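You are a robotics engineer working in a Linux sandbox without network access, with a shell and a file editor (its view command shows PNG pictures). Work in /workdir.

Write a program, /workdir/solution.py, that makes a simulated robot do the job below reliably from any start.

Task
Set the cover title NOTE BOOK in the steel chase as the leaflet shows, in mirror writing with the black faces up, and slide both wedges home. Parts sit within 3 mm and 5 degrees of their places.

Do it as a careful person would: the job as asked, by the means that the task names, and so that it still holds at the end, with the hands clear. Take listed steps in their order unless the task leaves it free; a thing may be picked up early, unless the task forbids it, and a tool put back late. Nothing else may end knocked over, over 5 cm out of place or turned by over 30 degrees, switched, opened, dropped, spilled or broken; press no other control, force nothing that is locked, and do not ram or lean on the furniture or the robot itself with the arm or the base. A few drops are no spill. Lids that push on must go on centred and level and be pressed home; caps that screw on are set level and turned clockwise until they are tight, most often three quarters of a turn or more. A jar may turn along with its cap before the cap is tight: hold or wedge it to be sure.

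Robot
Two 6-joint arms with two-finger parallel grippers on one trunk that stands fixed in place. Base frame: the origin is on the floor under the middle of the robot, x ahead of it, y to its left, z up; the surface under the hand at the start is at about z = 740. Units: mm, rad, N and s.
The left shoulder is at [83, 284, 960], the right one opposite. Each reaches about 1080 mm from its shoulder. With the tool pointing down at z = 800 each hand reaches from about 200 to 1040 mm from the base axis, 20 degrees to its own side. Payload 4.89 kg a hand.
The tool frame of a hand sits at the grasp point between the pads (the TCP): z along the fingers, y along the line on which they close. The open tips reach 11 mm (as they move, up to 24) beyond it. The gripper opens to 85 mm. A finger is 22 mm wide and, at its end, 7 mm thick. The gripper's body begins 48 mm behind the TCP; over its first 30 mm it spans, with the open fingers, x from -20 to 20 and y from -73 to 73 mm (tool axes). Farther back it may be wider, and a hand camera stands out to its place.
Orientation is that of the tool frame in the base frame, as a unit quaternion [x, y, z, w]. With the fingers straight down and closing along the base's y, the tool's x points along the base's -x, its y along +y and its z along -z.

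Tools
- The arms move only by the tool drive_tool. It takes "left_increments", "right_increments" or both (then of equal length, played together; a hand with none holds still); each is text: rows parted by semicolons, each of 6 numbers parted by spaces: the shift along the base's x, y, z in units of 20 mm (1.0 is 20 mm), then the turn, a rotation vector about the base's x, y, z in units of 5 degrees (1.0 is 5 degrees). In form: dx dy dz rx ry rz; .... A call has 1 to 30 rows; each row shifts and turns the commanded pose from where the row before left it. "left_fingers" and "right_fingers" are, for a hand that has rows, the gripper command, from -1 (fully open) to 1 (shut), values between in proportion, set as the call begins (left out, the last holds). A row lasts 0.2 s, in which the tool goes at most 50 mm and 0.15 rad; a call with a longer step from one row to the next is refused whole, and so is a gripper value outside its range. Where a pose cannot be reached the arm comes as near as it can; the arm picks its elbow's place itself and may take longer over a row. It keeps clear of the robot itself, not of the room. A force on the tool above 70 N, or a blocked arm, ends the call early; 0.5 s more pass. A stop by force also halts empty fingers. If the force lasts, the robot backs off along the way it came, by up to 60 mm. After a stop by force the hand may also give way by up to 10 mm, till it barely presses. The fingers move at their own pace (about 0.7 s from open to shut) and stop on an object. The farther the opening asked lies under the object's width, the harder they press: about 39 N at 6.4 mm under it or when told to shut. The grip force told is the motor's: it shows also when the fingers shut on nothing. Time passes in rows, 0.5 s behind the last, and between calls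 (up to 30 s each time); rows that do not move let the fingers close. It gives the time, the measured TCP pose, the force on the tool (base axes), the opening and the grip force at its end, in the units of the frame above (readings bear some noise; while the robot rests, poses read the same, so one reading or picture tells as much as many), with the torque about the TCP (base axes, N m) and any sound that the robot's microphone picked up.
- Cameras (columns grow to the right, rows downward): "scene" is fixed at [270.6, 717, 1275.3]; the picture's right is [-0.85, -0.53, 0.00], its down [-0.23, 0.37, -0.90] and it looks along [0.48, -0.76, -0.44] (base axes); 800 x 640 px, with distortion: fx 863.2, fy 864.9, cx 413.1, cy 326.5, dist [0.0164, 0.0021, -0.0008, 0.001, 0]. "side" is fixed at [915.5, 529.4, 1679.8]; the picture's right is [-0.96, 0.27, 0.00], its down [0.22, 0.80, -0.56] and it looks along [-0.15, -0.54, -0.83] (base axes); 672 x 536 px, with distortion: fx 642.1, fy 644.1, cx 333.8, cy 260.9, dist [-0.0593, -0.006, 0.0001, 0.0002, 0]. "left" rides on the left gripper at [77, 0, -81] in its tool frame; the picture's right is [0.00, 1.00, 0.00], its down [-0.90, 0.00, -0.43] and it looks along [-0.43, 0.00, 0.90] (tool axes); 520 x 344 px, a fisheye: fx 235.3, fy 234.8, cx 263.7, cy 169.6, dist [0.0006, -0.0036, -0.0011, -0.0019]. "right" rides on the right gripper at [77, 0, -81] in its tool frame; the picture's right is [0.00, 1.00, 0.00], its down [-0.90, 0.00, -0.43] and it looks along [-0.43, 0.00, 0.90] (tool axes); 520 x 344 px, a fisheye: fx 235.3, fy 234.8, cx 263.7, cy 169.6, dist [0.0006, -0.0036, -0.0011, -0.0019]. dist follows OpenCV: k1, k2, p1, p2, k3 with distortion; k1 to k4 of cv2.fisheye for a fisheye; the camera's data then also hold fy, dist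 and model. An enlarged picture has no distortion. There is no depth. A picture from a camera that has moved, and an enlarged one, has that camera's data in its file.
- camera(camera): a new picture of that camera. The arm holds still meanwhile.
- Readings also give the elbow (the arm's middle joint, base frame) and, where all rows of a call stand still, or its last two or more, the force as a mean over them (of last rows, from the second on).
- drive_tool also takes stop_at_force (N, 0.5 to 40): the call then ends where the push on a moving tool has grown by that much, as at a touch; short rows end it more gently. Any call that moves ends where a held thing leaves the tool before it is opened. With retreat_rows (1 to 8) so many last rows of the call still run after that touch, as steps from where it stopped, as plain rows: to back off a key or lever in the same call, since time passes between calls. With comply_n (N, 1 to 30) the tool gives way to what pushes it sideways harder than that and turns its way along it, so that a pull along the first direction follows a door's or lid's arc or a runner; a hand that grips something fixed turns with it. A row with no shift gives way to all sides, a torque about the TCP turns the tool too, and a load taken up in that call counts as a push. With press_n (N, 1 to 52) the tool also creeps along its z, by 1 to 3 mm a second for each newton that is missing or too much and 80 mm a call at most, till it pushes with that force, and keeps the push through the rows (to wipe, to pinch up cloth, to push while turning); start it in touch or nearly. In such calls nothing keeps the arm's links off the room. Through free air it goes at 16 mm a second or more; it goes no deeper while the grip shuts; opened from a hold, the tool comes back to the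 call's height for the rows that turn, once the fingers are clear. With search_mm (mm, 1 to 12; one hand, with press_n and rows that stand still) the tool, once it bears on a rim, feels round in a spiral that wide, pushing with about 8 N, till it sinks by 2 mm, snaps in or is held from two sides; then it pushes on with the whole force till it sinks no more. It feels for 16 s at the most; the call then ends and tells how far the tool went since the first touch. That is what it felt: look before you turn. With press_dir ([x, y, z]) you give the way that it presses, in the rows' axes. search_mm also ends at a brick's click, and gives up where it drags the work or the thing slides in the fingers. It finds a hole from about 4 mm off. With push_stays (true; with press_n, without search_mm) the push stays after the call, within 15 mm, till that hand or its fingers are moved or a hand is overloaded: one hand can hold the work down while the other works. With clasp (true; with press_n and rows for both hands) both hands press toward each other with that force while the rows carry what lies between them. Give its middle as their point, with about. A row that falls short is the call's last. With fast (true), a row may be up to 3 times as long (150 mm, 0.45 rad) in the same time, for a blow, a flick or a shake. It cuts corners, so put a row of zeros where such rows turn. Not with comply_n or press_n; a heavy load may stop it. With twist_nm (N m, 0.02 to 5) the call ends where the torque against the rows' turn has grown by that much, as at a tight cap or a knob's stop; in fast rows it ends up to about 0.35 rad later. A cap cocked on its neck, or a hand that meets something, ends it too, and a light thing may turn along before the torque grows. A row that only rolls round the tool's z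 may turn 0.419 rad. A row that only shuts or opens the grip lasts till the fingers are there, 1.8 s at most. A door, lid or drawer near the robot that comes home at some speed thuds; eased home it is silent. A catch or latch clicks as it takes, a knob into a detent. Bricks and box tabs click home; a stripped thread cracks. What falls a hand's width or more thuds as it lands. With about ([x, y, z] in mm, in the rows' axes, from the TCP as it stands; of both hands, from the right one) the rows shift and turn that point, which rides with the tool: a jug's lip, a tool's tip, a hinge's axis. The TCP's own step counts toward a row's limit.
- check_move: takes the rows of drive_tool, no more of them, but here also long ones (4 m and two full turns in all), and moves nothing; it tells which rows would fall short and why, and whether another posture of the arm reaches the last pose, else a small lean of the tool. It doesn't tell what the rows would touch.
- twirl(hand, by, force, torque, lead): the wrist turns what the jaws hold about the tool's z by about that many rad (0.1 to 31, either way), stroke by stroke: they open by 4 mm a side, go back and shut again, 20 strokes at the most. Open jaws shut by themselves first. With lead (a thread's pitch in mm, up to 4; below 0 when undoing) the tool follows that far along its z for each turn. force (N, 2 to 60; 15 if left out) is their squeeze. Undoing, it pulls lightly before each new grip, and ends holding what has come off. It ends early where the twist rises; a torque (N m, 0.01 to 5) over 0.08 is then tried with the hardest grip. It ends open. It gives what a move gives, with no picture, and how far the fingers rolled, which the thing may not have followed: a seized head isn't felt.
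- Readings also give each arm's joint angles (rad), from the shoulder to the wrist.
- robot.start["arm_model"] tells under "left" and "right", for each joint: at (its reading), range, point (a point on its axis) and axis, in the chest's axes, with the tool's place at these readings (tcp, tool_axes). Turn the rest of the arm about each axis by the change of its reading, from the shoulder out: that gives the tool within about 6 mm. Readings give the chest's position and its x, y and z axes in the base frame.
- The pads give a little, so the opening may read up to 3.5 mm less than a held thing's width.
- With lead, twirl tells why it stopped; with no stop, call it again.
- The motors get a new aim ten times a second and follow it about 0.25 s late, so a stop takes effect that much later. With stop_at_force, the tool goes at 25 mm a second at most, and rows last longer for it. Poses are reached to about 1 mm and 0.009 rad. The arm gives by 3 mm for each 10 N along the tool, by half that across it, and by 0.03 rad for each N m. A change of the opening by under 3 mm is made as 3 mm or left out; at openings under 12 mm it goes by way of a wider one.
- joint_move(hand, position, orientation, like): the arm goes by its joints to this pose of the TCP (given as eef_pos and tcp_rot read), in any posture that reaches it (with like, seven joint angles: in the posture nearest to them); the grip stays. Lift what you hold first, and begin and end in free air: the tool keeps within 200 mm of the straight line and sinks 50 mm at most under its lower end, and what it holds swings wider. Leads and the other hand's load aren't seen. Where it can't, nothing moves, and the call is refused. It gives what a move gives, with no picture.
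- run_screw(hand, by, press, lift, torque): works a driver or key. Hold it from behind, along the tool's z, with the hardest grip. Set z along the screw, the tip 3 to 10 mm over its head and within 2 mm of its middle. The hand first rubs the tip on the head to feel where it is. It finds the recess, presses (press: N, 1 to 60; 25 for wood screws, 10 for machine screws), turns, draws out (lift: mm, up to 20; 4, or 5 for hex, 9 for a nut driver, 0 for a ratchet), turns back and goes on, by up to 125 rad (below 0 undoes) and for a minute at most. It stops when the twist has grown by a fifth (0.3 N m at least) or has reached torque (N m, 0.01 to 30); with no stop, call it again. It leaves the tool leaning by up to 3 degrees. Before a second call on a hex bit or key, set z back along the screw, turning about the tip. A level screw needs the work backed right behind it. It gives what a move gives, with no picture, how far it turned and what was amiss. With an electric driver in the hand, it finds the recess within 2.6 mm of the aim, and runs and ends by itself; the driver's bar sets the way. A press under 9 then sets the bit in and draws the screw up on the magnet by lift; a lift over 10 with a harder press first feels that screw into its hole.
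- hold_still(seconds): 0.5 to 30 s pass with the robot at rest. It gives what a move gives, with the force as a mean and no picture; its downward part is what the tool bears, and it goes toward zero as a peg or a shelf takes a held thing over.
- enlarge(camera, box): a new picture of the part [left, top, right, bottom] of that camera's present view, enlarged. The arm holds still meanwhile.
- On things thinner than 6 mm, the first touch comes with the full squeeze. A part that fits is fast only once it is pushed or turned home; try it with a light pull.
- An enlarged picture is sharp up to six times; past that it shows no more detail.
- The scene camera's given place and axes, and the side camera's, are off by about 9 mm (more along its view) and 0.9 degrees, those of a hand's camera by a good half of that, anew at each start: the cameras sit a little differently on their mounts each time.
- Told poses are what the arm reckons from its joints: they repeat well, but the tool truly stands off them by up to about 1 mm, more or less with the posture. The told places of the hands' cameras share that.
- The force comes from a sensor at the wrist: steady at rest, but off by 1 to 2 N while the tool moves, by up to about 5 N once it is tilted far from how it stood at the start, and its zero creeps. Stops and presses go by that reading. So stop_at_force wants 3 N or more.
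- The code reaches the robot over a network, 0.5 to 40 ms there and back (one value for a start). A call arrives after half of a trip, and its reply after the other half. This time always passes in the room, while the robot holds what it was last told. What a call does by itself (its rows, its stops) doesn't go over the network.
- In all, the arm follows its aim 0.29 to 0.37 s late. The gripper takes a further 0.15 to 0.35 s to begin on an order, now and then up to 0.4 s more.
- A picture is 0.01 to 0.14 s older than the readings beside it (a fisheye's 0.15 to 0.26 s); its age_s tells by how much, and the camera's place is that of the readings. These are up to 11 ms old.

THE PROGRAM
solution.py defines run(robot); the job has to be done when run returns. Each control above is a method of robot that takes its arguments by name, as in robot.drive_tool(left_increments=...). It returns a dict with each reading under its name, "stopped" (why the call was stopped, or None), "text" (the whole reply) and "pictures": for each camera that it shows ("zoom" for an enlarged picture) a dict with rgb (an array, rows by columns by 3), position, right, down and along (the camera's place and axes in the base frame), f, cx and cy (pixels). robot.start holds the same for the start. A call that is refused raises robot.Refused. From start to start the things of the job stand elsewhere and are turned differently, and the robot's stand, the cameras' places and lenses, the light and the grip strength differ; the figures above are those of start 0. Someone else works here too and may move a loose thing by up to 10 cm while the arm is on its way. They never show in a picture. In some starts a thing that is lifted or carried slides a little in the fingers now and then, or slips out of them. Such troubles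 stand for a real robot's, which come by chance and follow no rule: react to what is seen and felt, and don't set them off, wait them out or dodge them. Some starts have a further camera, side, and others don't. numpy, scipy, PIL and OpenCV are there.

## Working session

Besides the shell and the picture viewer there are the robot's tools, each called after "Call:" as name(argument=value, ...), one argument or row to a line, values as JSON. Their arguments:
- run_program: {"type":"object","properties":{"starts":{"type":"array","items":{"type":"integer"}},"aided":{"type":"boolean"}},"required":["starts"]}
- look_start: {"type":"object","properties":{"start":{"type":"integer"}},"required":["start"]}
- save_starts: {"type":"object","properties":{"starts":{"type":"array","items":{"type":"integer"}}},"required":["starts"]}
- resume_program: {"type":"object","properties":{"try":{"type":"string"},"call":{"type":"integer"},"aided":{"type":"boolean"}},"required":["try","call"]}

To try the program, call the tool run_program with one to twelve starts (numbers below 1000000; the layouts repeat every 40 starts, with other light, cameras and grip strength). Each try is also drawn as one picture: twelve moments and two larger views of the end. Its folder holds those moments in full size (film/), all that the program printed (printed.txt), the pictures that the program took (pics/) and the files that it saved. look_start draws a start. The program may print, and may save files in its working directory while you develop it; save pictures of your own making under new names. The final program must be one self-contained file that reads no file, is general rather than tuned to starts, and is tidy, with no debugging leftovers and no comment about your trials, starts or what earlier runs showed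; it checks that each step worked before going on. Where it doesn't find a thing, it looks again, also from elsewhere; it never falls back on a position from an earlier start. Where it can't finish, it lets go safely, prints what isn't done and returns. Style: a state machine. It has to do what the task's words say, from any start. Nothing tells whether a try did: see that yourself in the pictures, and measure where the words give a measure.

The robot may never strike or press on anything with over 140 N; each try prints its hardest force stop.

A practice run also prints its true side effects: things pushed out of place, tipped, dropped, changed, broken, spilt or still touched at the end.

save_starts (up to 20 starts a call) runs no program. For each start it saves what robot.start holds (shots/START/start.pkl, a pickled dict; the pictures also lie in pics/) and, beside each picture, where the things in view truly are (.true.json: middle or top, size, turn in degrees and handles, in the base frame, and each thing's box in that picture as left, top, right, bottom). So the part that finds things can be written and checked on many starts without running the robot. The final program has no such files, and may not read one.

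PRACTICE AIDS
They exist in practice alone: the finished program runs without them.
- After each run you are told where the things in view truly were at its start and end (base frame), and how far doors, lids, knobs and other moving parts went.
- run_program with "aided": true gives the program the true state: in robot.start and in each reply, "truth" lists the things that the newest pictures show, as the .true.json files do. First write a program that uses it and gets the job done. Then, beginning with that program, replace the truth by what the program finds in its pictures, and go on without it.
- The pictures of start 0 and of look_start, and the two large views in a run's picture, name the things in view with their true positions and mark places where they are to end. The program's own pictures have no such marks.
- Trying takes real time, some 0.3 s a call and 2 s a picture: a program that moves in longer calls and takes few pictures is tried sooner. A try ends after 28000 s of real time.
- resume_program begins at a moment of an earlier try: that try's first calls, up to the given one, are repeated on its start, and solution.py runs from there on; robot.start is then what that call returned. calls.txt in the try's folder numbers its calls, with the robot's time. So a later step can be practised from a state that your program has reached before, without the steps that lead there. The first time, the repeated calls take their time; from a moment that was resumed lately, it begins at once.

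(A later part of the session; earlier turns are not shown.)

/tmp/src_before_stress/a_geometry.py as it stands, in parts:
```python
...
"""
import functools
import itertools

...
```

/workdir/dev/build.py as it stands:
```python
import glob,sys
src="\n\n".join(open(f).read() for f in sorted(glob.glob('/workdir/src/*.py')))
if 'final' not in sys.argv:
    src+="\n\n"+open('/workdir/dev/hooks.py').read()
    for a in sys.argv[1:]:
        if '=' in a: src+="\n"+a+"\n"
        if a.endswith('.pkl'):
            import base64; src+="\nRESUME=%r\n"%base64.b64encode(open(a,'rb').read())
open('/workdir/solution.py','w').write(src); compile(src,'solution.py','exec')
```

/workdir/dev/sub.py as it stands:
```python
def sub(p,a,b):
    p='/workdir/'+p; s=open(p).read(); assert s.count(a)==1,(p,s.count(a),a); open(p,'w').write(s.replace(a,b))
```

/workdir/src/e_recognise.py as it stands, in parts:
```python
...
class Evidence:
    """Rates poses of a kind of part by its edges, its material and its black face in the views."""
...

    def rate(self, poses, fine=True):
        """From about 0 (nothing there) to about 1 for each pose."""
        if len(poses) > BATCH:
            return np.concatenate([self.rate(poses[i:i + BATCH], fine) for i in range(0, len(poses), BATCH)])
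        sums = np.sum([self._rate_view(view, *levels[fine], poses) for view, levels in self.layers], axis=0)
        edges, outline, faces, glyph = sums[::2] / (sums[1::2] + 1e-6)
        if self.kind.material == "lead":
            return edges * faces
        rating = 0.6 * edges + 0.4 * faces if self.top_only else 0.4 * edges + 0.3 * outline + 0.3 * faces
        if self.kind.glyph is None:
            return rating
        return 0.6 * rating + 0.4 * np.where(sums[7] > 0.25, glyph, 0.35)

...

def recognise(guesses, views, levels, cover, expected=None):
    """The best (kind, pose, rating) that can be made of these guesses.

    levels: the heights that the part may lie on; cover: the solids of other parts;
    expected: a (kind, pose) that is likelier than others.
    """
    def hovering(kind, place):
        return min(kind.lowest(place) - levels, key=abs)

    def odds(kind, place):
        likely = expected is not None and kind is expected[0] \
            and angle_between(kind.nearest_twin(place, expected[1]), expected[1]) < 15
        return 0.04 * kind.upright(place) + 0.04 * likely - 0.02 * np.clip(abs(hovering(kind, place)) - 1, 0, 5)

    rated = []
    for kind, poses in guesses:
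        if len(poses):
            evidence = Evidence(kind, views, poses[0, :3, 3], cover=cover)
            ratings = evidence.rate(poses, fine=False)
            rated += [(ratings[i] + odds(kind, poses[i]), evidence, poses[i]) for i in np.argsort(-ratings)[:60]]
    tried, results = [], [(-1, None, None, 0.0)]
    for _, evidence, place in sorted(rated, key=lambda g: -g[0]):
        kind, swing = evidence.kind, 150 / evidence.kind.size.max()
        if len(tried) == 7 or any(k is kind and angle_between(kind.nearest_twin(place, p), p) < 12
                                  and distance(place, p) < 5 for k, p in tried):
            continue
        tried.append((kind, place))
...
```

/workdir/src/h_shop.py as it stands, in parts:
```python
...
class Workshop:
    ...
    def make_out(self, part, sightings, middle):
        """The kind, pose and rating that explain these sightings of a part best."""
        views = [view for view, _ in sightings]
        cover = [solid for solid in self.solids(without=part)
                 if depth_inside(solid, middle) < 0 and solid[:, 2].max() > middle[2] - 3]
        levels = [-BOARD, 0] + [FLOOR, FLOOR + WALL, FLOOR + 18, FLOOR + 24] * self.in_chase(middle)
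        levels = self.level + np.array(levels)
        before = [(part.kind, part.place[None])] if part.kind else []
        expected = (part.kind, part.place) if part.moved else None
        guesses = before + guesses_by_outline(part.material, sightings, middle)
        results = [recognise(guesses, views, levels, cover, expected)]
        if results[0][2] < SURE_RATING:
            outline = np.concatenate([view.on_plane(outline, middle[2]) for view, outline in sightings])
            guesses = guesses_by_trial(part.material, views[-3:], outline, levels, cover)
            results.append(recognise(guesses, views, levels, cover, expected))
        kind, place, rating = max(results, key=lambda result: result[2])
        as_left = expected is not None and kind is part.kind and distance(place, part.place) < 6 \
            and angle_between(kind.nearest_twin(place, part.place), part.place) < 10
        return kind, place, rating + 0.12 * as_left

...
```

```bash
cd /workdir; cat src/i_job.py
```

```text
# ---------------------------------------------------------------- the job

CARRY_HEIGHT = 45.0  # of a carried part's underside over the board
MOST_EFFORT = 70     # rounds that one slot may take


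class Job(Workshop):
    """The state machine. Each state does one step, checks it and returns the next state."""

    def __init__(self, robot):
        super().__init__(robot)
        self.troubles = Trouble, robot.Refused, ValueError, cv2.error  # the last two: a picture that made no sense
        self.slot = None      # the slot being filled
        self.part = None      # the part being handled
        self.grip = None      # how it is held, as one of Grips
        self.opening = None   # with which the fingers come to it
        self.lifted = False   # whether it was taken up and has not been set down
        self.face = None      # the face to lay it down on; None if it goes into the chase
        self.goal = None      # its pose as it lands, and after the slide in the chase
        self.shove = None     # the slot and the direction of the next push
        self.botched = []     # poses of the tool at which a pick for this slot has failed
        self.calibrated = False
        self.surveys = 0
        self.effort = self.effort_at_survey = self.most_filled = 0

    def begin(self):
        for side in ("right", "left"):
            self.arm = self.arms[side]
            self.travel(PARKED[side], WIDEST)
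        return self.survey

    def survey(self):
        """Finds the chase, the site and the loose parts. Letters are read anew."""
        if self.effort > MOST_EFFORT:
            return self.give_up
        views = self.overview((0, 50, -40)[self.surveys % 3])
        self.surveys += 1
        self.effort = self.effort_at_survey = self.effort + 12
        if not self.calibrated:
            rim = spot_chase(views, self.level + FLOOR + WALL)
            site = rim if rim is None else Site.spot(views, self.level, rim[:3, 3])
            if site is None:
                return self.survey
            self.rim, self.site = facing_like(rim, -90), site
            self.calibrate()
            self.site = Site.spot(views, self.level, self.rim[:3, 3]) or site
        self.loose = [part for part in self.loose if part.sure() and part.kind.name not in LETTERS]
        for part in self.loose:
            part.failures = 0
        self.misses = []
        self.take_stock(views)
        return self.check if self.filled() else self.choose

    def calibrate(self):
        """Feels the height of the chase's floor, and fits both hand cameras to the chase's rim."""
        arm = self.use("right")
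        touch = pose(self.rim[:3, 3] + (tip_reach(0) - WALL) * UP, DOWN)
        self.travel(shifted(touch, 50 * UP), 0)
        touched = arm.feel(shifted(touch, -15 * UP), 4, slow=22)
        floor = arm.tool[2, 3] - tip_reach(0)
        arm.move(shifted(touch, 50 * UP))
        if not touched or abs(floor - FLOOR - self.level) > 12:
            raise Trouble("the chase's floor was not felt")
        self.rim[2, 3] = floor + WALL
        views = {"left": [], "right": []}
        for side, own in views.items():
            self.use(side).camera.error = np.eye(4)
            while len(own) < 6:
                own.append(self.view_of(self.rim[:3, 3], 135, (230, 330)[len(own) % 2], own, variety=90, slant=18))
        rim = fit_rim(views["right"], self.rim, (14, 5, 2), calibrate=True)
        by_left = rim if rim is None else fit_rim(views["left"], rim, (14, 5, 2), calibrate=True, known=True)
        if by_left is None or distance(by_left, rim) > 4 or distance(rim, self.rim) > 40:
            raise Trouble("the views of the chase do not agree")
        self.rim, self.level, self.calibrated = rim, floor - FLOOR, True

    def likeliest(self):
        """The loose part to deal with next: one that is in the way in the chase, or the best for the slot."""
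        kind = self.slot.kind

        def rank(part):
            doubt = 0 if part.kind is kind else 1 if part.kind is None else 2
            misfit = round(2 * abs(np.log(part.area / (1.4 * kind.size[0] * kind.size[1]))))
            return doubt + part.failures, misfit, not part.moved, np.linalg.norm(part.middle - self.rim[:3, 3])

        strays = [part for part in self.loose if part.failures < 3 and self.in_chase(part.middle)]
        fitting = [part for part in self.loose if part.failures < 5 and part.material == kind.material
                   and (part.kind is kind or not part.sure())]
        return min(strays or fitting, key=rank, default=None)

    def choose(self):
        """Turns to the first empty slot and the part for it; if that leads nowhere, all is looked over again."""
        if len(self.filled()) > self.most_filled:
            self.most_filled, self.effort, self.effort_at_survey, self.botched = len(self.filled()), 0, 0, []
        self.slot = self.next_slot()
        if self.slot is None:
            return self.finish
        self.part, self.effort = self.likeliest(), self.effort + 1
        return self.survey if self.part is None or self.effort > self.effort_at_survey + 24 else self.inspect

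    def inspect(self):
        """Makes out the part; after a failure with it, first the unknown things beside it."""
        beside = [other for other in self.loose if other.kind is None and not other.failures
                  and np.linalg.norm(other.middle - self.part.middle) < other.radius() + self.part.radius() + 40]
        part = self.part = beside[0] if beside and self.part.kind and self.part.failures else self.part
        if self.identify(part):
            return self.plan if self.likeliest() is part else self.choose
        part.failures += 1
        self.misses.append(part.middle)
        if part.kind is None or part.failures > 1:
            self.loose.remove(part)
        return self.search

    def search(self):
        """Looks around the place where the part in question was last known to be."""
        middle, views = np.append(self.part.middle[:2], self.level + 12), []
        self.arm_for(middle)
        while len(views) < 2:
            views.append(self.view_of(middle, 170, 280, views, slant=15))
        self.take_stock(views)
        return self.choose

    def plan(self):
        """Decides which hand takes the part how: straight into the chase, or to a free spot, turning it over."""
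        part, slot, kind = self.part, self.slot, self.part.kind
        if kind is slot.kind and slot.adoptions < 2 and slot.on_its_way(inverse(self.chase) @ part.place):
            slot.adoptions += 1
            self.enter()
            return self.check
        terrain = self.terrain(without=part)
        picks = {side: ways_to_pick(arm, terrain, part, self.botched) for side, arm in self.arms.items()}
        options = []
        if kind is slot.kind:
            landings = ways_to_land(self.arms["right"], terrain, self.chase, slot, picks["right"][0])
            options += [(merit + 0.3 + part.moved, "right", index, None) for index, merit, _, _ in landings]
        onto, steps = turnovers(kind)
        now, spots = kind.face_down(part.place), self.resting_spots(terrain, part)
        for face, side in itertools.product([now] + onto[now], picks):
            if spots and len(picks[side][0]) and (face == now or steps[face] < steps[now]):
                rest = way_to_rest(self.arms[side], terrain, kind, face, picks[side][0], spots)
                if rest is not None:
                    merit = picks[side][0].merits[rest[0]] + 0.3 * (side == "right") + 2.0 * (face != now)
                    options.append((merit, side, rest[0], face))
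        if not options:
            return self.drag
        _, side, index, self.face = max(options, key=lambda option: option[0])
        self.grip, self.opening = picks[side][0][[index]], picks[side][1][index]
        self.use(side)
        return self.pick

    def drag(self):
        """No grip gets at the part: the fingertips draw it by its top to where it has more room."""
        arm, part = self.arm_for(self.part.middle), self.part
        way = way_to_drag(arm, self.terrain(without=part), part)
        if way is None:
            part.failures += 1
            return self.choose
        tool, shift = way
        self.travel(shifted(tool, 30 * UP), 0)
        if arm.feel(shifted(tool, -6 * UP), 4, slow=11) and distance(arm.tool, tool) < 5:
            arm.drive(arm.through([shifted(arm.tool, shift)], 3), press_n=6, press_dir=[0, 0, -1])
            part.lies(part.kind, shifted(part.place, shift))
        arm.move(shifted(arm.tool, 30 * UP))
        return self.choose

    def pick(self):
        """Takes the part, and checks by the opening that it is the right thing, held the right way."""
        arm, part, width = self.arm, self.part, self.grip.widths[0]
        tool = part.place @ self.grip.tools[0]
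        out = way_out(tool)
        tips = apply(tool, hand_points(width, self.opening))[:, 2].min()
        rise = max(part.outline[:, 2].max(), self.level + 23) + 14 - tips
        above = arm.drawn_in(shifted(tool, out * rise / out[2]))
        self.travel(above, self.opening)
        arm.feel(tool, 6, slow=3)
        arrived = distance(arm.tool, tool) < 4
        if arrived:
            arm.fingers(0)
        if not arrived or not -4.5 < arm.opening - width < 2.5:
            self.botched.append(tool)
            arm.fingers(max(self.opening, arm.opening + 6 * arrived))
            arm.move(above)
            raise Trouble("the fingers did not close on the part" if arrived else "the fingers met something")
        slip = apply(inverse(tool), arm.tool[:3, 3]) * [1, 0, 1]
        self.hold(self.grip.tools[0] @ pose(slip))
        self.loose.remove(part)
        arm.width, part.moved, self.lifted = arm.opening, True, True
        rise = self.level + CARRY_HEIGHT - part.kind.lowest(part.place)
        clear = arm.drawn_in(shifted(tool, 18 * out + UP * (rise - 18 * out[2])))
        arm.move(shifted(arm.tool, 18 * out), clear, step=15)
        return self.carry

    def hold(self, tool_on_part):
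        self.grip.tools[0] = tool_on_part
        self.arm.load = apply(inverse(tool_on_part), self.part.kind.solid)

    def best_landing(self):
        landings = ways_to_land(self.arm, self.terrain(), self.chase, self.slot, self.grip)
        return max(landings, key=lambda way: way[1], default=None)

    def allow_for_slide(self, place):
        """The held part is now here. If it cannot be landed so, its sag is left for the floor to take out."""
        arm = self.arm
        self.hold(inverse(place) @ arm.tool)
        level = laid_flat(self.part.kind, place, 20)
        if level is not None and self.best_landing() is None:
            pads = apply(arm.tool, [0, 0, tip_reach(arm.opening) - 6])
            self.hold(inverse(shifted(level, pads - apply(level @ inverse(place), pads))) @ arm.tool)

    def aim(self):
        """Finds the goal for the part as it is held, and gives the tool's pose over it."""
        arm, kind, terrain = self.arm, self.part.kind, self.terrain()
        if self.face is None:
            landing = self.best_landing()
            if landing is None:
                self.face = kind.face_down(self.part.place)
            else:
                self.goal = landing[2:]
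        if self.face is not None:
            spots = self.resting_spots(terrain, self.part)
            rests = (way_to_rest(arm, terrain, kind, face, self.grip, spots)
                     for face in (self.face, kind.face_down(self.part.place)))
            rest = next(filter(None, rests), None)
            self.goal = (self.part.place if rest is None else rest[1]), None
        rise = self.level + CARRY_HEIGHT - kind.lowest(self.goal[0])
        return shifted(self.goal[0] @ self.grip.tools[0], rise * UP)

    def carry(self):
        """Brings the part over its goal. At the chase, looks how it sits in the fingers and where the chase is."""
        arm, above = self.arm, self.aim()
        for attempt in range(3):
            self.travel(above)
            if self.face is not None:
                return self.lower
            view = arm.look(apply(arm.tool, [30, 0, 15]), 100)
            place = slid_in_hand(self.part.kind, view, arm.tool @ inverse(self.grip.tools[0]), arm.tool[:3, :3])
            if place is not None:
                self.allow_for_slide(place)
            if not attempt and not rim_stays(view, self.rim):
                self.find_chase()
            above = self.aim()
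            if distance(above, arm.tool) < 15 and angle_between(above, arm.tool) < 15:
                arm.move(above)
                return self.lower
        raise Trouble("the part does not come to rest over its goal")

    def lower(self):
        """Sets the part down by touch and lets go; in the chase it is first slid up to its left neighbour."""
        arm, part, slot = self.arm, self.part, self.slot
        above, tool = arm.tool, self.goal[0] @ self.grip.tools[0]
        touched = arm.feel(shifted(tool, -9 * UP), 4, slow=13)
        if self.face is None and (not touched or arm.tool[2, 3] - tool[2, 3] > 7):
            arm.move(above)
            raise Trouble("the part did not land where it should")
        if not touched:
            arm.feel(shifted(tool, -25 * UP), 4, slow=16)
        if self.face is None and slot.slack is not None:
            left, down = self.chase[:3, :3] @ TO_LEFT, arm.tool[2, 3]
            arm.move(shifted(arm.tool, 1.8 * UP))
            arm.feel(shifted(arm.tool, left * (distance(*self.goal) + 3)), 5, slow=20)
            arm.move(shifted(arm.tool, -left * slot.slack + UP * (down + 0.3 - arm.tool[2, 3])))
        place = laid_flat(part.kind, arm.tool @ inverse(self.grip.tools[0]), 90)
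        place[2, 3] = self.goal[0][2, 3]
        arm.fingers(self.grip.widths[0] + (RELEASE if self.face is None else 10))
        part.lies(part.kind, place)
        self.loose.append(part)
        self.lifted = False
        tips = apply(arm.tool, hand_points(arm.opening, arm.opening))[:, 2].min()
        rise = max(part.outline[:, 2].max(), self.level + 30) + 12 - tips
        arm.move(arm.drawn_in(shifted(arm.tool, rise * UP)), step=12)
        if self.face is not None:
            return self.choose
        self.enter()
        self.shove = slot, slot.way
        return self.push

    def enter(self):
        """The loose part counts as the slot's from now on."""
        self.loose.remove(self.part)
        self.slot.take(inverse(self.chase) @ self.part.place)

    def push(self):
        """Pushes a part in the chase until it meets resistance."""
        arm, (slot, way) = self.use("right"), self.shove
        slot.pushes, slot.stirred = slot.pushes + 1, True
        plan = way_to_push(arm, self.terrain(without=slot), self.chase, slot, way)
        if plan is None:
            return self.check
        start, end, all_the_way = plan
        direction = self.chase[:3, :3] @ way
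        rise = UP * (self.chase[2, 3] + 36 + tip_reach(0) - start[2, 3])
        self.travel(shifted(start, rise), 0)
        arm.feel(start, 5, slow=3)
        if distance(arm.tool, start) < 2.5:
            if slot.is_wedge and all_the_way:
                end = shifted(end, direction * (BITE + 0.7 * (slot.full_pushes - len(slot.stops))))
                stopped = arm.press(end, WEDGE_FORCE + 2 * min(len(slot.stops), 3))
            else:
                stopped = arm.feel(shifted(end, direction * 3 * all_the_way), 6, slow=13)
            slot.full_pushes += stopped or all_the_way
            slot.stops += [tuple(way)] * stopped
        back = shifted(arm.tool, -direction * min(2, distance(arm.tool, start)))
        arm.move(back, shifted(back, rise), step=12)
        return self.check

    def check(self):
        """Measures the forme. Gaps are closed, and what is not found in its slot counts as loose again."""
        self.use("right")
        views, doubtful = [], self.filled()
        while doubtful and len(views) < 2:
            views.append(self.view_forme(views))
            doubtful = [slot for slot in doubtful if not self.locate(slot, views[-1])]
        for slot in doubtful:
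            self.loose.append(Part(slot.kind.material))
            self.loose[-1].lies(slot.kind, self.chase @ slot.place)
            slot.place = None
        for slot in [] if doubtful else self.filled()[::-1]:
            for way in slot.ways_to_go():
                if way_to_push(self.arm, self.terrain(without=slot), self.chase, slot, way):
                    self.shove = slot, way
                    return self.push
        return self.choose

    def recover(self):
        """After a trouble: a part that is still held goes to a free spot; else the hand rises and looks around."""
        arm, part = self.arm, self.part
        self.effort += 2
        if self.effort > MOST_EFFORT + 24:
            return self.give_up
        rise = max(self.level + 90 - arm.tool[2, 3], 0)
        arm.drive(arm.through([arm.drawn_in(shifted(arm.tool, rise * UP))], 12))
        if part is None:
            return self.survey
        if arm.load is not None:
            self.face = part.kind.face_down(part.place)
            return self.carry
        if self.lifted:
            part.middle, self.lifted = arm.tool[:3, 3], False
            return self.search
        part.failures += 1
        return self.search if part in self.loose else self.check

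    def give_up(self):
        """Sets down what is still held."""
        arm = self.arm
        if arm.load is not None:
            arm.feel(shifted(arm.tool, UP * (self.level - 20 - apply(arm.tool, arm.load)[:, 2].min())), 4)
            arm.fingers(arm.opening + 10)
            arm.drive(arm.through([arm.drawn_in(shifted(arm.tool, 70 * UP))], 12))
        return self.finish

    def finish(self):
        """Tells what is not done, and takes the hand away."""
        undone = [slot.kind.name for slot in self.slots if not slot.sits_well()]
        print("Not done: " + ", ".join(undone) if undone else "The forme is set and locked.")
        self.travel(PARKED[self.arm.side], WIDEST)
        return None

    def step(self, state):
        """Runs a state, and gives the one that follows it."""
        try:
            return state()
        except self.troubles:
            return {self.finish: None, self.give_up: self.finish}.get(state, self.recover)


def run(robot):
    job = Job(robot)
    state = job.begin
    while state is not None:
        state = job.step(state)
```

```bash
cd /workdir; export OMP_NUM_THREADS=1 OPENBLAS_NUM_THREADS=1; cat dev/sub.py; grep -n "recognise\|Evidence" dev/hooks.py; python3 - <<'EOF'
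import sys; sys.path.insert(0,'dev')
from sub import sub
sub('src/a_geometry.py','import functools\n','import copy\nimport functools\n')
sub('src/e_recognise.py','''    def rate(self, poses, fine=True):
''','''    def of(self, kind):
        """The same evidence, for another kind of the same material."""
        other = copy.copy(self)
        other.kind = kind
        return other

    def rate(self, poses, fine=True):
''')
sub('src/e_recognise.py','''def recognise(guesses, views, levels, cover, expected=None):
    """The best (kind, pose, rating) that can be made of these guesses.
''','''def recognise(guesses, views, middle, levels, cover, expected=None):
    """The best (kind, pose, rating) that can be made of these guesses at a part near a point.
''')
sub('src/e_recognise.py','''    rated = []
    for kind, poses in guesses:
        if len(poses):
            evidence = Evidence(kind, views, poses[0, :3, 3], cover=cover)
''','''    rated, evidence = [], Evidence(guesses[0][0], views, middle, cover=cover)
    for kind, poses in guesses:
        if len(poses):
            evidence = evidence.of(kind)
''')
sub('src/h_shop.py','results = [recognise(guesses, views, levels, cover, expected)]','results = [recognise(guesses, views, middle, levels, cover, expected)]')
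sub('src/h_shop.py','results.append(recognise(guesses, views, levels, cover, expected))','results.append(recognise(guesses, views, middle, levels, cover, expected))')
EOF
grep -n "recognise(" src/*.py dev/*.py | cut -c1-170; awk 'length>120' src/*.py; python3 dev/t_mem.py
```

```text
def sub(p,a,b):
    p='/workdir/'+p; s=open(p).read(); assert s.count(a)==1,(p,s.count(a),a); open(p,'w').write(s.replace(a,b))
55:_climb=Evidence.climb; BEST=[0]
58:Evidence.climb=climb
src/e_recognise.py:234:def recognise(guesses, views, middle, levels, cover, expected=None):
src/h_shop.py:265:        results = [recognise(guesses, views, middle, levels, cover, expected)]
src/h_shop.py:269:            results.append(recognise(guesses, views, middle, levels, cover, expected))
dev/t_mem2.py:18:M('recognise',lambda:recognise(g,views,w.level+np.array([-12,0]),[]))
dev/t_rec.py:15:    k,P,r=recognise(g,V,lv,[]); dt=time.time()-t0
base rss 103
unexplained            kept   13 peak   33 MB  1.3s rss 139
unexplained            kept   13 peak   33 MB  0.2s rss 154
unexplained            kept   13 peak   33 MB  1.3s rss 168
unexplained            kept   13 peak   33 MB  1.3s rss 184
make_out               kept   24 peak   88 MB  3.8s rss 260
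B 0.8827463635168791
trial                  kept    7 peak  109 MB  10.1s rss 260
take_stock             kept    0 peak    3 MB  2.5s rss 260
terrain                kept   52 peak   60 MB  0.0s rss 286
ways_to_pick           kept    0 peak   68 MB  0.2s rss 304
spots                  kept    0 peak   34 MB  0.0s rss 304
way_to_rest            kept    0 peak   12 MB  0.0s rss 319
drag                   kept    0 peak    5 MB  0.0s rss 319
viewpoints             kept    0 peak    5 MB  0.0s rss 319
push                   kept    0 peak    2 MB  0.0s rss 319
pick long stick        kept    0 peak   65 MB  0.1s rss 391
land                   kept    0 peak   11 MB  0.1s rss 391
pick rule              kept    0 peak   79 MB  0.2s rss 304
land                   kept    0 peak   12 MB  0.1s rss 317
pick bar               kept    0 peak   66 MB  0.1s rss 392
land                   kept    0 peak    0 MB  0.0s rss 392
overview               kept  111 peak  151 MB  0.7s rss 485
stock8                 kept    0 peak    3 MB  0.3s rss 485
max rss 485
```

```bash
cd /workdir; cat dev/hooks.py; cat dev/summ2.sh; ls dev
```

```text
# ======== development hooks ========
import pickle, time, traceback, base64, copy, os
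MAX_CALLS=1100; RESUME=None; STOP_AFTER=99; VERBOSE=1; KEEP=False
class Spy:
    def __init__(s,robot): s.r=robot; s.start=robot.start; s.Refused=robot.Refused; s.n=0; s.truth={}; s.pics=0; s.t=0; s.last=[]
    def __getattr__(s,name):
        def call(**kw):
            s.n+=1
            r=getattr(s.r,name)(**kw)
            s.t=r.get('time',s.t)
            if name=='enlarge': s.pics+=1; s.last=r.get('truth') or []
            if r.get('stopped') and 'as much as was asked' not in r['stopped']: log('   STOP',r['stopped'][:150])
            return r
        return call
SPY=None; JOB=None
def log(*a):
    with open('log.txt','a') as f: print('[%d]'%SPY.n,*a,file=f)
def f1(v): return np.array2string(np.array(v,float).round(1),separator=' ').replace('  ',' ')
def truth_near(p,mat=None):
    T=[t for t in SPY.last if 'chase' not in t['name']]
    return min(T,key=lambda t:np.linalg.norm(np.array(t['centre'])-p),default=None)
def vs_truth(kind,P):
    c=apply(P,[0,0,1.5*(kind.glyph is not None)]); t=truth_near(c)
    if t is None or kind.name=='wedge': return ''
    return '| T %s d%s yaw%+.1f tilt %d'%(t['name'].split()[-1],f1(c-t['centre']),(yaw_of(P)-t['yaw']+90)%180-90,t['tilt'])
def keep(name,obj):
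    if KEEP: pickle.dump(obj,open('%03d_%s.pkl'%(SPY.n,name),'wb'))
def bare(v):
    return dict(v.__dict__,cache={},camera=dict(v.camera.__dict__))
def draw(name,v,items):
    img=np.clip(v.rgb*1.2,0,255).astype(np.uint8)
    for kind,P in items:
        c=v.project(apply(P,kind.corners))
        for i,j in kind.edges:
            if j<4 or len(items)==1: cv2.line(img,tuple(np.round(c[i]*8).astype(int)),tuple(np.round(c[j]*8).astype(int)),(255,0,0) if j<4 else (0,255,255),1,cv2.LINE_AA,3)
    cv2.imwrite('d%03d_%s.jpg'%(SPY.n,name),img[...,::-1])
_make_out=Workshop.make_out; _trial=guesses_by_trial
def guesses_by_trial(*a):
    log('   (trial)'); return _trial(*a)
def make_out(s,part,S,middle):
    keep('rec',(part.material,[(bare(v),o) for v,o in S],snapshot(s),s.loose.index(part),SPY.last,middle))
    k,P,r=_make_out(s,part,S,middle)
    log('   rec',len(S),s.arm.side[0],k.name,'r%.2f'%r,f1(P[:3,3]),'yaw %.0f face %d tilt %.0f low %.1f'%(yaw_of(P),k.face_down(P),np.degrees(np.arccos(np.clip(P[2,2],-1,1))),k.lowest(P)),vs_truth(k,P))
    draw('rec',S[-1][0],[(k,P)])
    return k,P,r
Workshop.make_out=make_out
_slid=slid_in_hand
def slid_in_hand(kind,view,place,axes):
    P=_slid(kind,view,place,axes); keep('hand',(kind.name,bare(view),place,axes,SPY.last))
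    if P is not None:
        d=axes.T@(P-place)[:3,3]; a=axes.T@Rotation.from_matrix(P[:3,:3]@place[:3,:3].T).as_rotvec(degrees=True)
        log('   SLID',f1(d),f1(a),vs_truth(kind,P)); draw('hand',view,[(kind,P)])
    else: log('   hand',vs_truth(kind,place))
    return P
_climb=Evidence.climb; BEST=[0]
def climb(s,*a,**k):
    P,r=_climb(s,*a,**k); BEST[0]=max(BEST[0],r); return P,r
Evidence.climb=climb
_locate=Workshop.locate
def locate(s,slot,view):
    if slot is s.filled()[0]: keep('check',(bare(view),s.rim,[(i,x.place) for i,x in enumerate(s.slots)],SPY.last))
    st=slot.stirred; BEST[0]=0; ok=_locate(s,slot,view); r=BEST[0]
    d=(slot.place-slot.home)[:2,3]*[1,-1]; y=wrap(yaw_of(slot.place)-yaw_of(slot.home))
    if st or r<0.82 or np.abs(d).max()>1.5 or s.slots[-1].place is not None:
        log('   at' if ok else '   NOT at',slot.kind.name,'r%.2f'%r,f1(d),'%.1fdeg'%y,vs_truth(slot.kind,s.chase@slot.place))
    if slot is s.filled()[-1] or not ok: draw('check',view,[(x.kind,s.chase@x.place) for x in s.filled()])
    return ok
Workshop.locate=locate
_stock=Workshop.take_stock
def take_stock(s,views):
    old=list(s.loose); _stock(s,views); P=lambda p:(p.kind.name if p.kind else p.material[:2],*p.middle[:2].astype(int).tolist(),int(p.area))
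    a=[P(p) for p in s.loose if p not in old]; b=[P(p) for p in old if p not in s.loose]
    if a or b: log('   stock','+%s'%a if a else '','-%s'%b if b else '')
Workshop.take_stock=take_stock
_fit_rim=fit_rim
def fit_rim(views,rim,reaches,calibrate=False,known=False):
    r=_fit_rim(views,rim,reaches,calibrate,known)
    if calibrate:
        e=views[0].camera.error; keep('calib',([bare(v) for v in views],rim))
        log('   calib',None if r is None else (f1(r[:3,3]),round(yaw_of(r),2)),f1(e[:3,3]),f1(Rotation.from_matrix(e[:3,:3]).as_rotvec(degrees=True)),[(t['centre'],t['yaw']) for t in SPY.last if 'chase' in t['name']])
    elif r is None: log('   rim not fitted')
    elif distance(r,rim)>1.2 or angle_between(r,rim)>0.7: log('   rim moved',f1((r-rim)[:2,3]),'%.1f'%angle_between(r,rim))
    return r
fit_rim.__globals__['fit_rim']=fit_rim
_stays=rim_stays
def rim_stays(v,r):
    x=_stays(v,r)
    if not x: log('   rim does not stay')
    return x
_feel=Arm.feel
def feel(s,goal,force,slow=10.0):
    st=s.tool; t=_feel(s,goal,force,slow); u=unit((goal-st)[:3,3])
    if VERBOSE>1: log('   feel',force,'touch' if t else 'free','left %.1f of %.1f'%((goal-s.tool)[:3,3]@u,distance(goal,st)))
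    return t
Arm.feel=feel
DROPS=0; ON_TOP=0; DROP_FROM=0; RNG=None; DROPPED=set()
_drive=Arm.drive
def drive(s,path,opening=None,**o):
    global RNG
    j=JOB
    if DROPS and s.load is not None and j.face is None and j.goal is not None and not o and len(path)>4 and j.slot not in DROPPED and j.slots.index(j.slot)>=DROP_FROM and np.linalg.norm((path[-1]-j.goal[0])[:2,3])<40 and j.in_chase(path[-1][:3,3]):
        if RNG is None: RNG=np.random.default_rng(int(abs(j.rim[0,3])*1000))
        DROPPED.add(j.slot)
        if RNG.random()<DROPS:
            w=s.opening; top=RNG.random()<ON_TOP and j.filled()
            if top:
                _drive(s,path); q=top[int(RNG.integers(len(top)))]; c=j.top_of(q); p=RNG.dirichlet([1,1,1,1])@c
                g=shifted(s.tool,np.append((p-apply(s.tool,s.load.mean(axis=0)))[:2],0)); _drive(s,s.through([g],20)); tail=[g]
            else:
                k=max(1,len(path)-int(RNG.integers(2,7))); _drive(s,path[:k]); tail=path[k:]
            s.load=None
            e=nudged(tail[-1],np.append(RNG.normal(0,5,2),[0,*RNG.normal(0,.06,3)]))[0]
            _drive(s,s.through([*tail[:-1],e],28) if not top else s.through([e],28),w+8); _drive(s,[s.tool],0)
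            log('   INJECTED',j.slot.kind.name,'ON TOP' if top else '')
            raise Trouble('the part slipped out of the fingers')
    return _drive(s,path,opening,**o)
Arm.drive=drive
_route=Arm.route
def route(s,terrain,goal,opening,level,detours,shunned):
    st=_route(s,terrain,goal,opening,level,detours,shunned)
    if st is not None and s.load is not None and len(shunned):
        L=apply(s.through(st,4.0),s.load.mean(axis=0,keepdims=True))[:,0]
        d=max(depth_inside(JOB.top_of(q),p) for q in JOB.filled() for p in L)
        if d>-6: log('   OVER',JOB.part.kind.name,'%.0f'%d)
    return st
Arm.route=route
def snapshot(job):
    P=lambda p:dict(p.__dict__,kind=p.kind and p.kind.name)
    return dict(level=job.level,site=(job.site.board,job.site.table),rim=job.rim,cams={h:a.camera.__dict__ for h,a in job.arms.items()},arm=job.arm.side,
      slots=[{k:getattr(s,k) for k in('place','pushes','full_pushes','stirred','stops','adoptions')} for s in job.slots],loose=[P(p) for p in job.loose],mount={h:(a.mount,{k:v for k,v in a.lens.items() if k!='rgb'}) for h,a in job.arms.items()})
def restore(job,d):
    job.level,job.rim,job.calibrated,job.surveys=d['level'],d['rim'],True,1
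    job.site=Site(*d['site']); job.arm=job.arms[d['arm']]
    for h,a in job.arms.items(): a.camera.__dict__.update(d['cams'][h]); a.mount=d['mount'][h][0]
    for s,v in zip(job.slots,d['slots']): s.__dict__.update(v)
    for p in d['loose']:
        q=Part(None); q.__dict__.update(p); q.kind=KINDS.get(p['kind']); job.loose.append(q)
def run(robot):
    global SPY,JOB
    SPY=Spy(robot)
    if RESUME:
        d=pickle.loads(base64.b64decode(RESUME))
        SPY.start=dict(robot.start,pictures={h:dict(d['mount'][h][1],rgb=np.zeros((344,520,3))) for h in('left','right')})
    JOB=job=Job(SPY); state=job.begin
    if RESUME: restore(job,d); state=job.choose
    t0=time.time(); c0=time.process_time(); troubles=0
    while state is not None:
        name=state.__name__
        if name=='choose':
            pickle.dump(snapshot(job),open('state%03d.pkl'%SPY.n,'wb'))
            if len(job.filled())>=STOP_AFTER or SPY.n>MAX_CALLS: state=job.finish
        if SPY.n>MAX_CALLS+100: break
        try:
            state=state()
            if name=='survey' and job.site: log('SURVEY',f1(job.site.board[[0,2],:2].ravel()),'level %.1f'%job.level,len(job.loose))
            if name=='choose' and job.slot: log('CHOOSE',job.slots.index(job.slot),job.slot.kind.name,job.part and f1(job.part.middle),'e',job.effort)
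            if name=='plan' and state==job.pick:
                T=job.part.place@job.grip.tools[0]
                log('   plan',job.arm.side,'face',job.face,'merit %.2f w %.1f open %.0f lean %.0f'%(job.grip.merits[0],job.grip.widths[0],job.opening,lean_of(T)),'tip',f1(apply(job.grip.tools[0],[0,0,tip_reach(job.grip.widths[0])])))
            if name=='plan' and state==job.check: log('   ADOPTED')
            if name=='pick': log('   picked %.1f'%job.arm.width)
            if name=='lower' and job.face is not None: log('   rested',f1(job.part.middle))
            if name in('search','give_up'): log('  ',name.upper())
            if name=='drag': log('   DRAG',f1(job.part.middle),job.part.failures)
            if name=='push': log('   push',job.shove[0].kind.name,'v' if job.shove[1][1] else 'u',len(job.shove[0].stops))
        except (Trouble,robot.Refused) as e:
            log('TROUBLE in',name,':',e); troubles+=1
            state={job.finish:None,job.give_up:job.finish}.get(state,job.recover)
        except Exception:
            log('CRASH',traceback.format_exc()); raise
    log('END calls',SPY.n,'pics',SPY.pics,'sim',SPY.t,'real %.0f cpu %.0f'%(time.time()-t0,time.process_time()-c0),'troubles',troubles)
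#!/bin/bash
# summ2.sh NNN : short digest of a batch
cd /workdir
for r in runs/$1_start*; do python3 - $r <<'PY'
import sys,re
r=sys.argv[1]; out=[]; w=[]; n={'trial':0,'rim does':0,'SEARCH':0}
for l in open(r+'/log.txt'):
    l=re.sub(r' +',' ',l.strip())
    for k in n: n[k]+=k in l
    if re.search(r'TROUBLE|OVER|NOT at|ADOPT|DRAG|SLID|CRASH|GIVE',l): out.append(l.replace('TROUBLE in ','!').replace('the ','')[:70])
    if re.search(r'\] at wedge',l): w.append(l.split('wedge ')[1])
    if 'END' in l: end=l.split('END ')[1]
print(r[5:],end,n,'surveys',open(r+'/log.txt').read().count('SURVEY'),'\n   W',w[-2:],''.join('\n   '+o for o in out))
PY
done
base.py
build.py
chroma.py
collect.py
data.py
exp1.py
exp2.py
hooks.py
leaf.png
lg.py
lg2.py
lib.py
lstat.py
m.png
m1.png
m2.png
mont.py
pic.py
rect.py
src_018
sub.py
summ.py
summ2.sh
t_cast.py
t_check.py
t_ghost.py
t_hand.py
t_mem.py
t_mem2.py
t_num.py
t_over.py
t_rec.py
t_site.py
t_stock.py
t_top.py
t_wedge.py
vt.py
x_wedge.py
```

```bash
cd /workdir; python3 dev/build.py final; python3 - <<'EOF'
import ast,re,collections
src=open('/workdir/solution.py').read(); t=ast.parse(src)
defs=[]
for n in ast.walk(t):
    if isinstance(n,(ast.FunctionDef,ast.ClassDef)): defs.append(n.name)
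    if isinstance(n,ast.Assign):
        for x in n.targets:
            for y in ast.walk(x):
                if isinstance(y,ast.Name): defs.append(y.id)
                if isinstance(y,ast.Attribute): defs.append(y.attr)
    if isinstance(n,ast.arg): defs.append(n.arg)
words=collections.Counter(re.findall(r'\w+',src))
print([d for d in set(defs) if words[d]<2])
# unused locals
for f in ast.walk(t):
    if isinstance(f,ast.FunctionDef):
        st={n.id for n in ast.walk(f) if isinstance(n,ast.Name) and isinstance(n.ctx,ast.Store)}|{a.arg for a in f.args.args}
        ld={n.id for n in ast.walk(f) if isinstance(n,ast.Name) and isinstance(n.ctx,ast.Load)}
        u=st-ld-{'_','self'}
        if u: print(f.name,u)
print(len(src.splitlines()),max(map(len,src.splitlines())))
EOF
grep -n "open(\|pickle\|truth\|import " solution.py; cp solution.py dev/final_022.py
```

```text
['__len__', 'run']
2116 120
7:import copy
8:import functools
9:import itertools
11:import cv2
12:import numpy as np
13:from scipy.optimize import least_squares
14:from scipy.spatial.transform import Rotation
```

Call:
run_program(
  starts=[1501,1542,1583,1624,1665,1706],
)

```text
start 1501: the program ran to its end; ended at 1094 s after 525 calls; force stops 0; side effects: none; picture: runs/022_start1501/film.png
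truly, at the start (base frame, mm): steel chase middle [731.0, -270.0, 761.0], turned -90.0 degrees; long beech bar middle [841.0, -590.0, 761.0], turned -74.0 degrees; short beech block middle [578.0, -371.0, 749.0], turned 44.0 degrees; lead spacer middle [680.0, -82.0, 761.0], turned 61.0 degrees; brass letter e middle [768.0, 123.0, 764.0], turned 12.0 degrees; brass letter t middle [719.0, -127.0, 764.0], turned -133.0 degrees; brass letter o middle [818.0, 127.0, 764.0], turned 39.0 degrees; brass letter n middle [590.0, -53.0, 753.0], turned 110.0 degrees; lead spacer middle [913.0, -10.0, 761.0], turned -123.0 degrees; brass letter k middle [776.0, -132.0, 764.0], turned -47.0 degrees; brass letter o middle [861.0, -41.0, 764.0], turned 7.0 degrees; brass letter o middle [659.0, 116.0, 764.0], turned 118.0 degrees; brass letter b middle [846.0, 73.0, 764.0], turned -54.0 degrees; brass line rule middle [792.0, -493.0, 764.0], turned 12.0 degrees; short tapered stick middle [618.0, -484.0, 761.0], turned -13.0 degrees; long tapered stick middle [745.0, -413.0, 761.0], turned 172.0 degrees
truly, at the end (base frame, mm): steel chase middle [731.0, -270.0, 761.0], turned -90.0 degrees; long beech bar middle [786.0, -252.0, 768.0], turned 90.0 degrees; short beech block middle [747.0, -200.0, 768.0], turned 90.0 degrees; lead spacer middle [730.0, -223.0, 768.0], turned -90.0 degrees; brass letter e middle [764.0, -241.0, 771.0], turned -90.0 degrees; brass letter t middle [764.0, -259.0, 771.0], turned -90.0 degrees; brass letter o middle [730.0, -288.0, 771.0], turned 90.0 degrees; brass letter n middle [764.0, -305.0, 771.0], turned -90.0 degrees; lead spacer middle [764.0, -223.0, 768.0], turned 90.0 degrees; brass letter k middle [730.0, -243.0, 771.0], turned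 -90.0 degrees; brass letter o middle [764.0, -281.0, 771.0], turned 90.0 degrees; brass letter o middle [730.0, -266.0, 771.0], turned -90.0 degrees; brass letter b middle [730.0, -309.0, 771.0], turned -90.0 degrees; brass line rule middle [747.0, -266.0, 771.0], turned 90.0 degrees; short tapered stick middle [757.0, -329.0, 768.0], turned -90.0 degrees; long tapered stick middle [697.0, -251.0, 768.0], turned -90.0 degrees
The forme is set and locked.

start 1542: the program ran to its end; ended at 1237 s after 596 calls; force stops 0; side effects: none; picture: runs/022_start1542/film.png
truly, at the start (base frame, mm): steel chase middle [731.0, -120.0, 761.0], turned -90.0 degrees; long beech bar middle [942.0, -430.0, 759.0], turned -139.0 degrees; short beech block middle [599.0, -306.0, 758.0], turned 80.0 degrees; lead spacer middle [624.0, -53.0, 761.0], turned 160.0 degrees; brass letter e middle [956.0, 169.0, 753.0], turned -115.0 degrees; brass letter t middle [806.0, 218.0, 764.0], turned 80.0 degrees; brass letter o middle [865.0, 134.0, 764.0], turned 52.0 degrees; brass letter n middle [612.0, 192.0, 764.0], turned 132.0 degrees; lead spacer middle [754.0, 59.0, 761.0], turned -128.0 degrees; brass letter k middle [808.0, 70.0, 764.0], turned 95.0 degrees; brass letter o middle [854.0, 216.0, 764.0], turned -17.0 degrees; brass letter o middle [674.0, 227.0, 764.0], turned -63.0 degrees; brass letter b middle [810.0, 152.0, 764.0], turned 107.0 degrees; brass line rule middle [830.0, -390.0, 764.0], turned 108.0 degrees; short tapered stick middle [672.0, -436.0, 761.0], turned -4.0 degrees; long tapered stick middle [760.0, -360.0, 761.0], turned -90.0 degrees
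truly, at the end (base frame, mm): steel chase middle [731.0, -120.0, 761.0], turned -90.0 degrees; long beech bar middle [786.0, -101.0, 768.0], turned -90.0 degrees; short beech block middle [747.0, -50.0, 768.0], turned 90.0 degrees; lead spacer middle [763.0, -73.0, 768.0], turned -90.0 degrees; brass letter e middle [763.0, -90.0, 771.0], turned -90.0 degrees; brass letter t middle [763.0, -109.0, 771.0], turned -90.0 degrees; brass letter o middle [763.0, -131.0, 771.0], turned 90.0 degrees; brass letter n middle [763.0, -155.0, 771.0], turned 90.0 degrees; lead spacer middle [730.0, -73.0, 768.0], turned 90.0 degrees; brass letter k middle [730.0, -93.0, 771.0], turned -90.0 degrees; brass letter o middle [730.0, -116.0, 771.0], turned 90.0 degrees; brass letter o middle [730.0, -138.0, 771.0], turned -90.0 degrees; brass letter b middle [730.0, -159.0, 771.0], turned -90.0 degrees; brass line rule middle [747.0, -115.0, 771.0], turned 90.0 degrees; short tapered stick middle [757.0, -179.0, 768.0], turned -90.0 degrees; long tapered stick middle [697.0, -101.0, 768.0], turned -90.0 degrees
The forme is set and locked.

start 1583: the program ran to its end; ended at 1292 s after 591 calls; force stops 0; side effects: none; picture: runs/022_start1583/film.png
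truly, at the start (base frame, mm): steel chase middle [681.0, -70.0, 761.0], turned -90.0 degrees; long beech bar middle [833.0, -377.0, 761.0], turned 87.0 degrees; short beech block middle [525.0, -231.0, 749.0], turned 110.0 degrees; lead spacer middle [529.0, 166.0, 749.0], turned 98.0 degrees; brass letter e middle [748.0, 235.0, 764.0], turned -133.0 degrees; brass letter t middle [722.0, 315.0, 764.0], turned -1.0 degrees; brass letter o middle [690.0, 63.0, 764.0], turned -132.0 degrees; brass letter n middle [582.0, 187.0, 764.0], turned 71.0 degrees; lead spacer middle [767.0, 289.0, 761.0], turned 103.0 degrees; brass letter k middle [794.0, 81.0, 764.0], turned 163.0 degrees; brass letter o middle [870.0, 242.0, 764.0], turned -134.0 degrees; brass letter o middle [587.0, 110.0, 764.0], turned 80.0 degrees; brass letter b middle [907.0, 203.0, 753.0], turned -77.0 degrees; brass line rule middle [767.0, -294.0, 764.0], turned 92.0 degrees; short tapered stick middle [590.0, -370.0, 761.0], turned 120.0 degrees; long tapered stick middle [710.0, -310.0, 761.0], turned -90.0 degrees
truly, at the end (base frame, mm): steel chase middle [681.0, -70.0, 761.0], turned -90.0 degrees; long beech bar middle [736.0, -51.0, 768.0], turned -90.0 degrees; short beech block middle [697.0, 0.0, 768.0], turned 90.0 degrees; lead spacer middle [714.0, -23.0, 768.0], turned -90.0 degrees; brass letter e middle [714.0, -41.0, 771.0], turned -90.0 degrees; brass letter t middle [714.0, -60.0, 771.0], turned -90.0 degrees; brass letter o middle [680.0, -88.0, 771.0], turned 90.0 degrees; brass letter n middle [714.0, -105.0, 771.0], turned -90.0 degrees; lead spacer middle [680.0, -23.0, 768.0], turned 90.0 degrees; brass letter k middle [680.0, -44.0, 771.0], turned -90.0 degrees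; brass letter o middle [680.0, -66.0, 771.0], turned -90.0 degrees; brass letter o middle [714.0, -81.0, 771.0], turned -90.0 degrees; brass letter b middle [680.0, -109.0, 771.0], turned -90.0 degrees; brass line rule middle [697.0, -66.0, 771.0], turned -90.0 degrees; short tapered stick middle [707.0, -129.0, 768.0], turned -90.0 degrees; long tapered stick middle [647.0, -51.0, 768.0], turned -90.0 degrees
The forme is set and locked.

start 1624: the program ran to its end; ended at 1059 s after 529 calls; force stops 0; side effects: none; picture: runs/022_start1624/film.png
truly, at the start (base frame, mm): steel chase middle [631.0, -270.0, 761.0], turned -90.0 degrees; long beech bar middle [790.0, -594.0, 761.0], turned 121.0 degrees; short beech block middle [595.0, -596.0, 761.0], turned 89.0 degrees; lead spacer middle [491.0, 27.0, 749.0], turned -44.0 degrees; brass letter e middle [685.0, 26.0, 764.0], turned 17.0 degrees; brass letter t middle [741.0, 48.0, 764.0], turned 68.0 degrees; brass letter o middle [677.0, 85.0, 764.0], turned 43.0 degrees; brass letter n middle [479.0, -138.0, 753.0], turned -159.0 degrees; lead spacer middle [759.0, 88.0, 761.0], turned -114.0 degrees; brass letter k middle [755.0, -269.0, 764.0], turned -91.0 degrees; brass letter o middle [706.0, -23.0, 764.0], turned 63.0 degrees; brass letter o middle [494.0, -64.0, 756.0], turned -114.0 degrees; brass letter b middle [802.0, 49.0, 764.0], turned 52.0 degrees; brass line rule middle [721.0, -510.0, 764.0], turned -90.0 degrees; short tapered stick middle [496.0, -487.0, 749.0], turned 176.0 degrees; long tapered stick middle [661.0, -510.0, 761.0], turned -90.0 degrees
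truly, at the end (base frame, mm): steel chase middle [631.0, -270.0, 761.0], turned -90.0 degrees; long beech bar middle [686.0, -252.0, 768.0], turned 90.0 degrees; short beech block middle [647.0, -200.0, 768.0], turned -90.0 degrees; lead spacer middle [630.0, -223.0, 768.0], turned -90.0 degrees; brass letter e middle [664.0, -240.0, 771.0], turned -90.0 degrees; brass letter t middle [664.0, -259.0, 771.0], turned -90.0 degrees; brass letter o middle [630.0, -288.0, 771.0], turned -90.0 degrees; brass letter n middle [664.0, -305.0, 771.0], turned 90.0 degrees; lead spacer middle [664.0, -223.0, 768.0], turned -90.0 degrees; brass letter k middle [630.0, -243.0, 771.0], turned -90.0 degrees; brass letter o middle [630.0, -266.0, 771.0], turned -90.0 degrees; brass letter o middle [664.0, -281.0, 771.0], turned -90.0 degrees; brass letter b middle [630.0, -309.0, 771.0], turned -90.0 degrees; brass line rule middle [647.0, -266.0, 771.0], turned -90.0 degrees; short tapered stick middle [657.0, -329.0, 768.0], turned -90.0 degrees; long tapered stick middle [597.0, -251.0, 768.0], turned -90.0 degrees
The forme is set and locked.

start 1665: the program ran to its end; ended at 1321 s after 596 calls; force stops 0; side effects: none; picture: runs/022_start1665/film.png
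truly, at the start (base frame, mm): steel chase middle [631.0, -70.0, 761.0], turned -90.0 degrees; long beech bar middle [764.0, -390.0, 761.0], turned 96.0 degrees; short beech block middle [501.0, -191.0, 758.0], turned -51.0 degrees; lead spacer middle [490.0, 278.0, 748.0], turned 71.0 degrees; brass letter e middle [810.0, 220.0, 764.0], turned 25.0 degrees; brass letter t middle [621.0, -202.0, 764.0], turned 156.0 degrees; brass letter o middle [701.0, 199.0, 764.0], turned 75.0 degrees; brass letter n middle [572.0, 278.0, 764.0], turned -39.0 degrees; lead spacer middle [757.0, 235.0, 761.0], turned -7.0 degrees; brass letter k middle [793.0, 40.0, 764.0], turned -12.0 degrees; brass letter o middle [752.0, 305.0, 764.0], turned 24.0 degrees; brass letter o middle [492.0, 141.0, 752.0], turned 1.0 degrees; brass letter b middle [768.0, 160.0, 764.0], turned 179.0 degrees; brass line rule middle [860.0, -382.0, 744.0], turned 75.0 degrees; short tapered stick middle [514.0, -335.0, 761.0], turned -1.0 degrees; long tapered stick middle [621.0, -317.0, 761.0], turned 158.0 degrees
truly, at the end (base frame, mm): steel chase middle [631.0, -70.0, 761.0], turned -90.0 degrees; long beech bar middle [686.0, -51.0, 768.0], turned -90.0 degrees; short beech block middle [647.0, 0.0, 768.0], turned -90.0 degrees; lead spacer middle [663.0, -23.0, 768.0], turned -90.0 degrees; brass letter e middle [663.0, -41.0, 771.0], turned -90.0 degrees; brass letter t middle [663.0, -60.0, 771.0], turned -90.0 degrees; brass letter o middle [630.0, -66.0, 771.0], turned 90.0 degrees; brass letter n middle [663.0, -105.0, 771.0], turned 90.0 degrees; lead spacer middle [630.0, -23.0, 768.0], turned -90.0 degrees; brass letter k middle [630.0, -44.0, 771.0], turned -90.0 degrees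; brass letter o middle [630.0, -88.0, 771.0], turned 90.0 degrees; brass letter o middle [663.0, -81.0, 771.0], turned 90.0 degrees; brass letter b middle [630.0, -109.0, 771.0], turned -90.0 degrees; brass line rule middle [647.0, -66.0, 771.0], turned -90.0 degrees; short tapered stick middle [657.0, -129.0, 768.0], turned -90.0 degrees; long tapered stick middle [597.0, -51.0, 768.0], turned -90.0 degrees
The forme is set and locked.

start 1706: the program ran to its end; ended at 1272 s after 594 calls; force stops 0; side effects: none; picture: runs/022_start1706/film.png
truly, at the start (base frame, mm): steel chase middle [781.0, -120.0, 761.0], turned -90.0 degrees; long beech bar middle [906.0, -381.0, 761.0], turned -87.0 degrees; short beech block middle [735.0, -278.0, 761.0], turned 110.0 degrees; lead spacer middle [756.0, 216.0, 761.0], turned -110.0 degrees; brass letter e middle [870.0, 186.0, 764.0], turned 8.0 degrees; brass letter t middle [771.0, 22.0, 764.0], turned 56.0 degrees; brass letter o middle [881.0, 247.0, 764.0], turned -129.0 degrees; brass letter n middle [665.0, -75.0, 764.0], turned -32.0 degrees; lead spacer middle [797.0, 99.0, 761.0], turned 24.0 degrees; brass letter k middle [944.0, -26.0, 764.0], turned -25.0 degrees; brass letter o middle [954.0, 221.0, 764.0], turned -121.0 degrees; brass letter o middle [647.0, -5.0, 758.0], turned 123.0 degrees; brass letter b middle [966.0, 161.0, 764.0], turned 63.0 degrees; brass line rule middle [871.0, -360.0, 764.0], turned -90.0 degrees; short tapered stick middle [651.0, -292.0, 749.0], turned 11.0 degrees; long tapered stick middle [811.0, -360.0, 761.0], turned -90.0 degrees
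truly, at the end (base frame, mm): steel chase middle [781.0, -120.0, 761.0], turned -90.0 degrees; long beech bar middle [836.0, -101.0, 768.0], turned 90.0 degrees; short beech block middle [797.0, -50.0, 768.0], turned -90.0 degrees; lead spacer middle [780.0, -73.0, 768.0], turned 90.0 degrees; brass letter e middle [813.0, -90.0, 771.0], turned -90.0 degrees; brass letter t middle [813.0, -109.0, 771.0], turned -90.0 degrees; brass letter o middle [780.0, -138.0, 771.0], turned -90.0 degrees; brass letter n middle [814.0, -155.0, 771.0], turned 90.0 degrees; lead spacer middle [813.0, -73.0, 768.0], turned 90.0 degrees; brass letter k middle [780.0, -93.0, 771.0], turned -90.0 degrees; brass letter o middle [780.0, -116.0, 771.0], turned 90.0 degrees; brass letter o middle [813.0, -131.0, 771.0], turned 90.0 degrees; brass letter b middle [780.0, -159.0, 771.0], turned -90.0 degrees; brass line rule middle [797.0, -116.0, 771.0], turned 90.0 degrees; short tapered stick middle [807.0, -179.0, 768.0], turned -90.0 degrees; long tapered stick middle [747.0, -101.0, 768.0], turned -90.0 degrees
The forme is set and locked.
```

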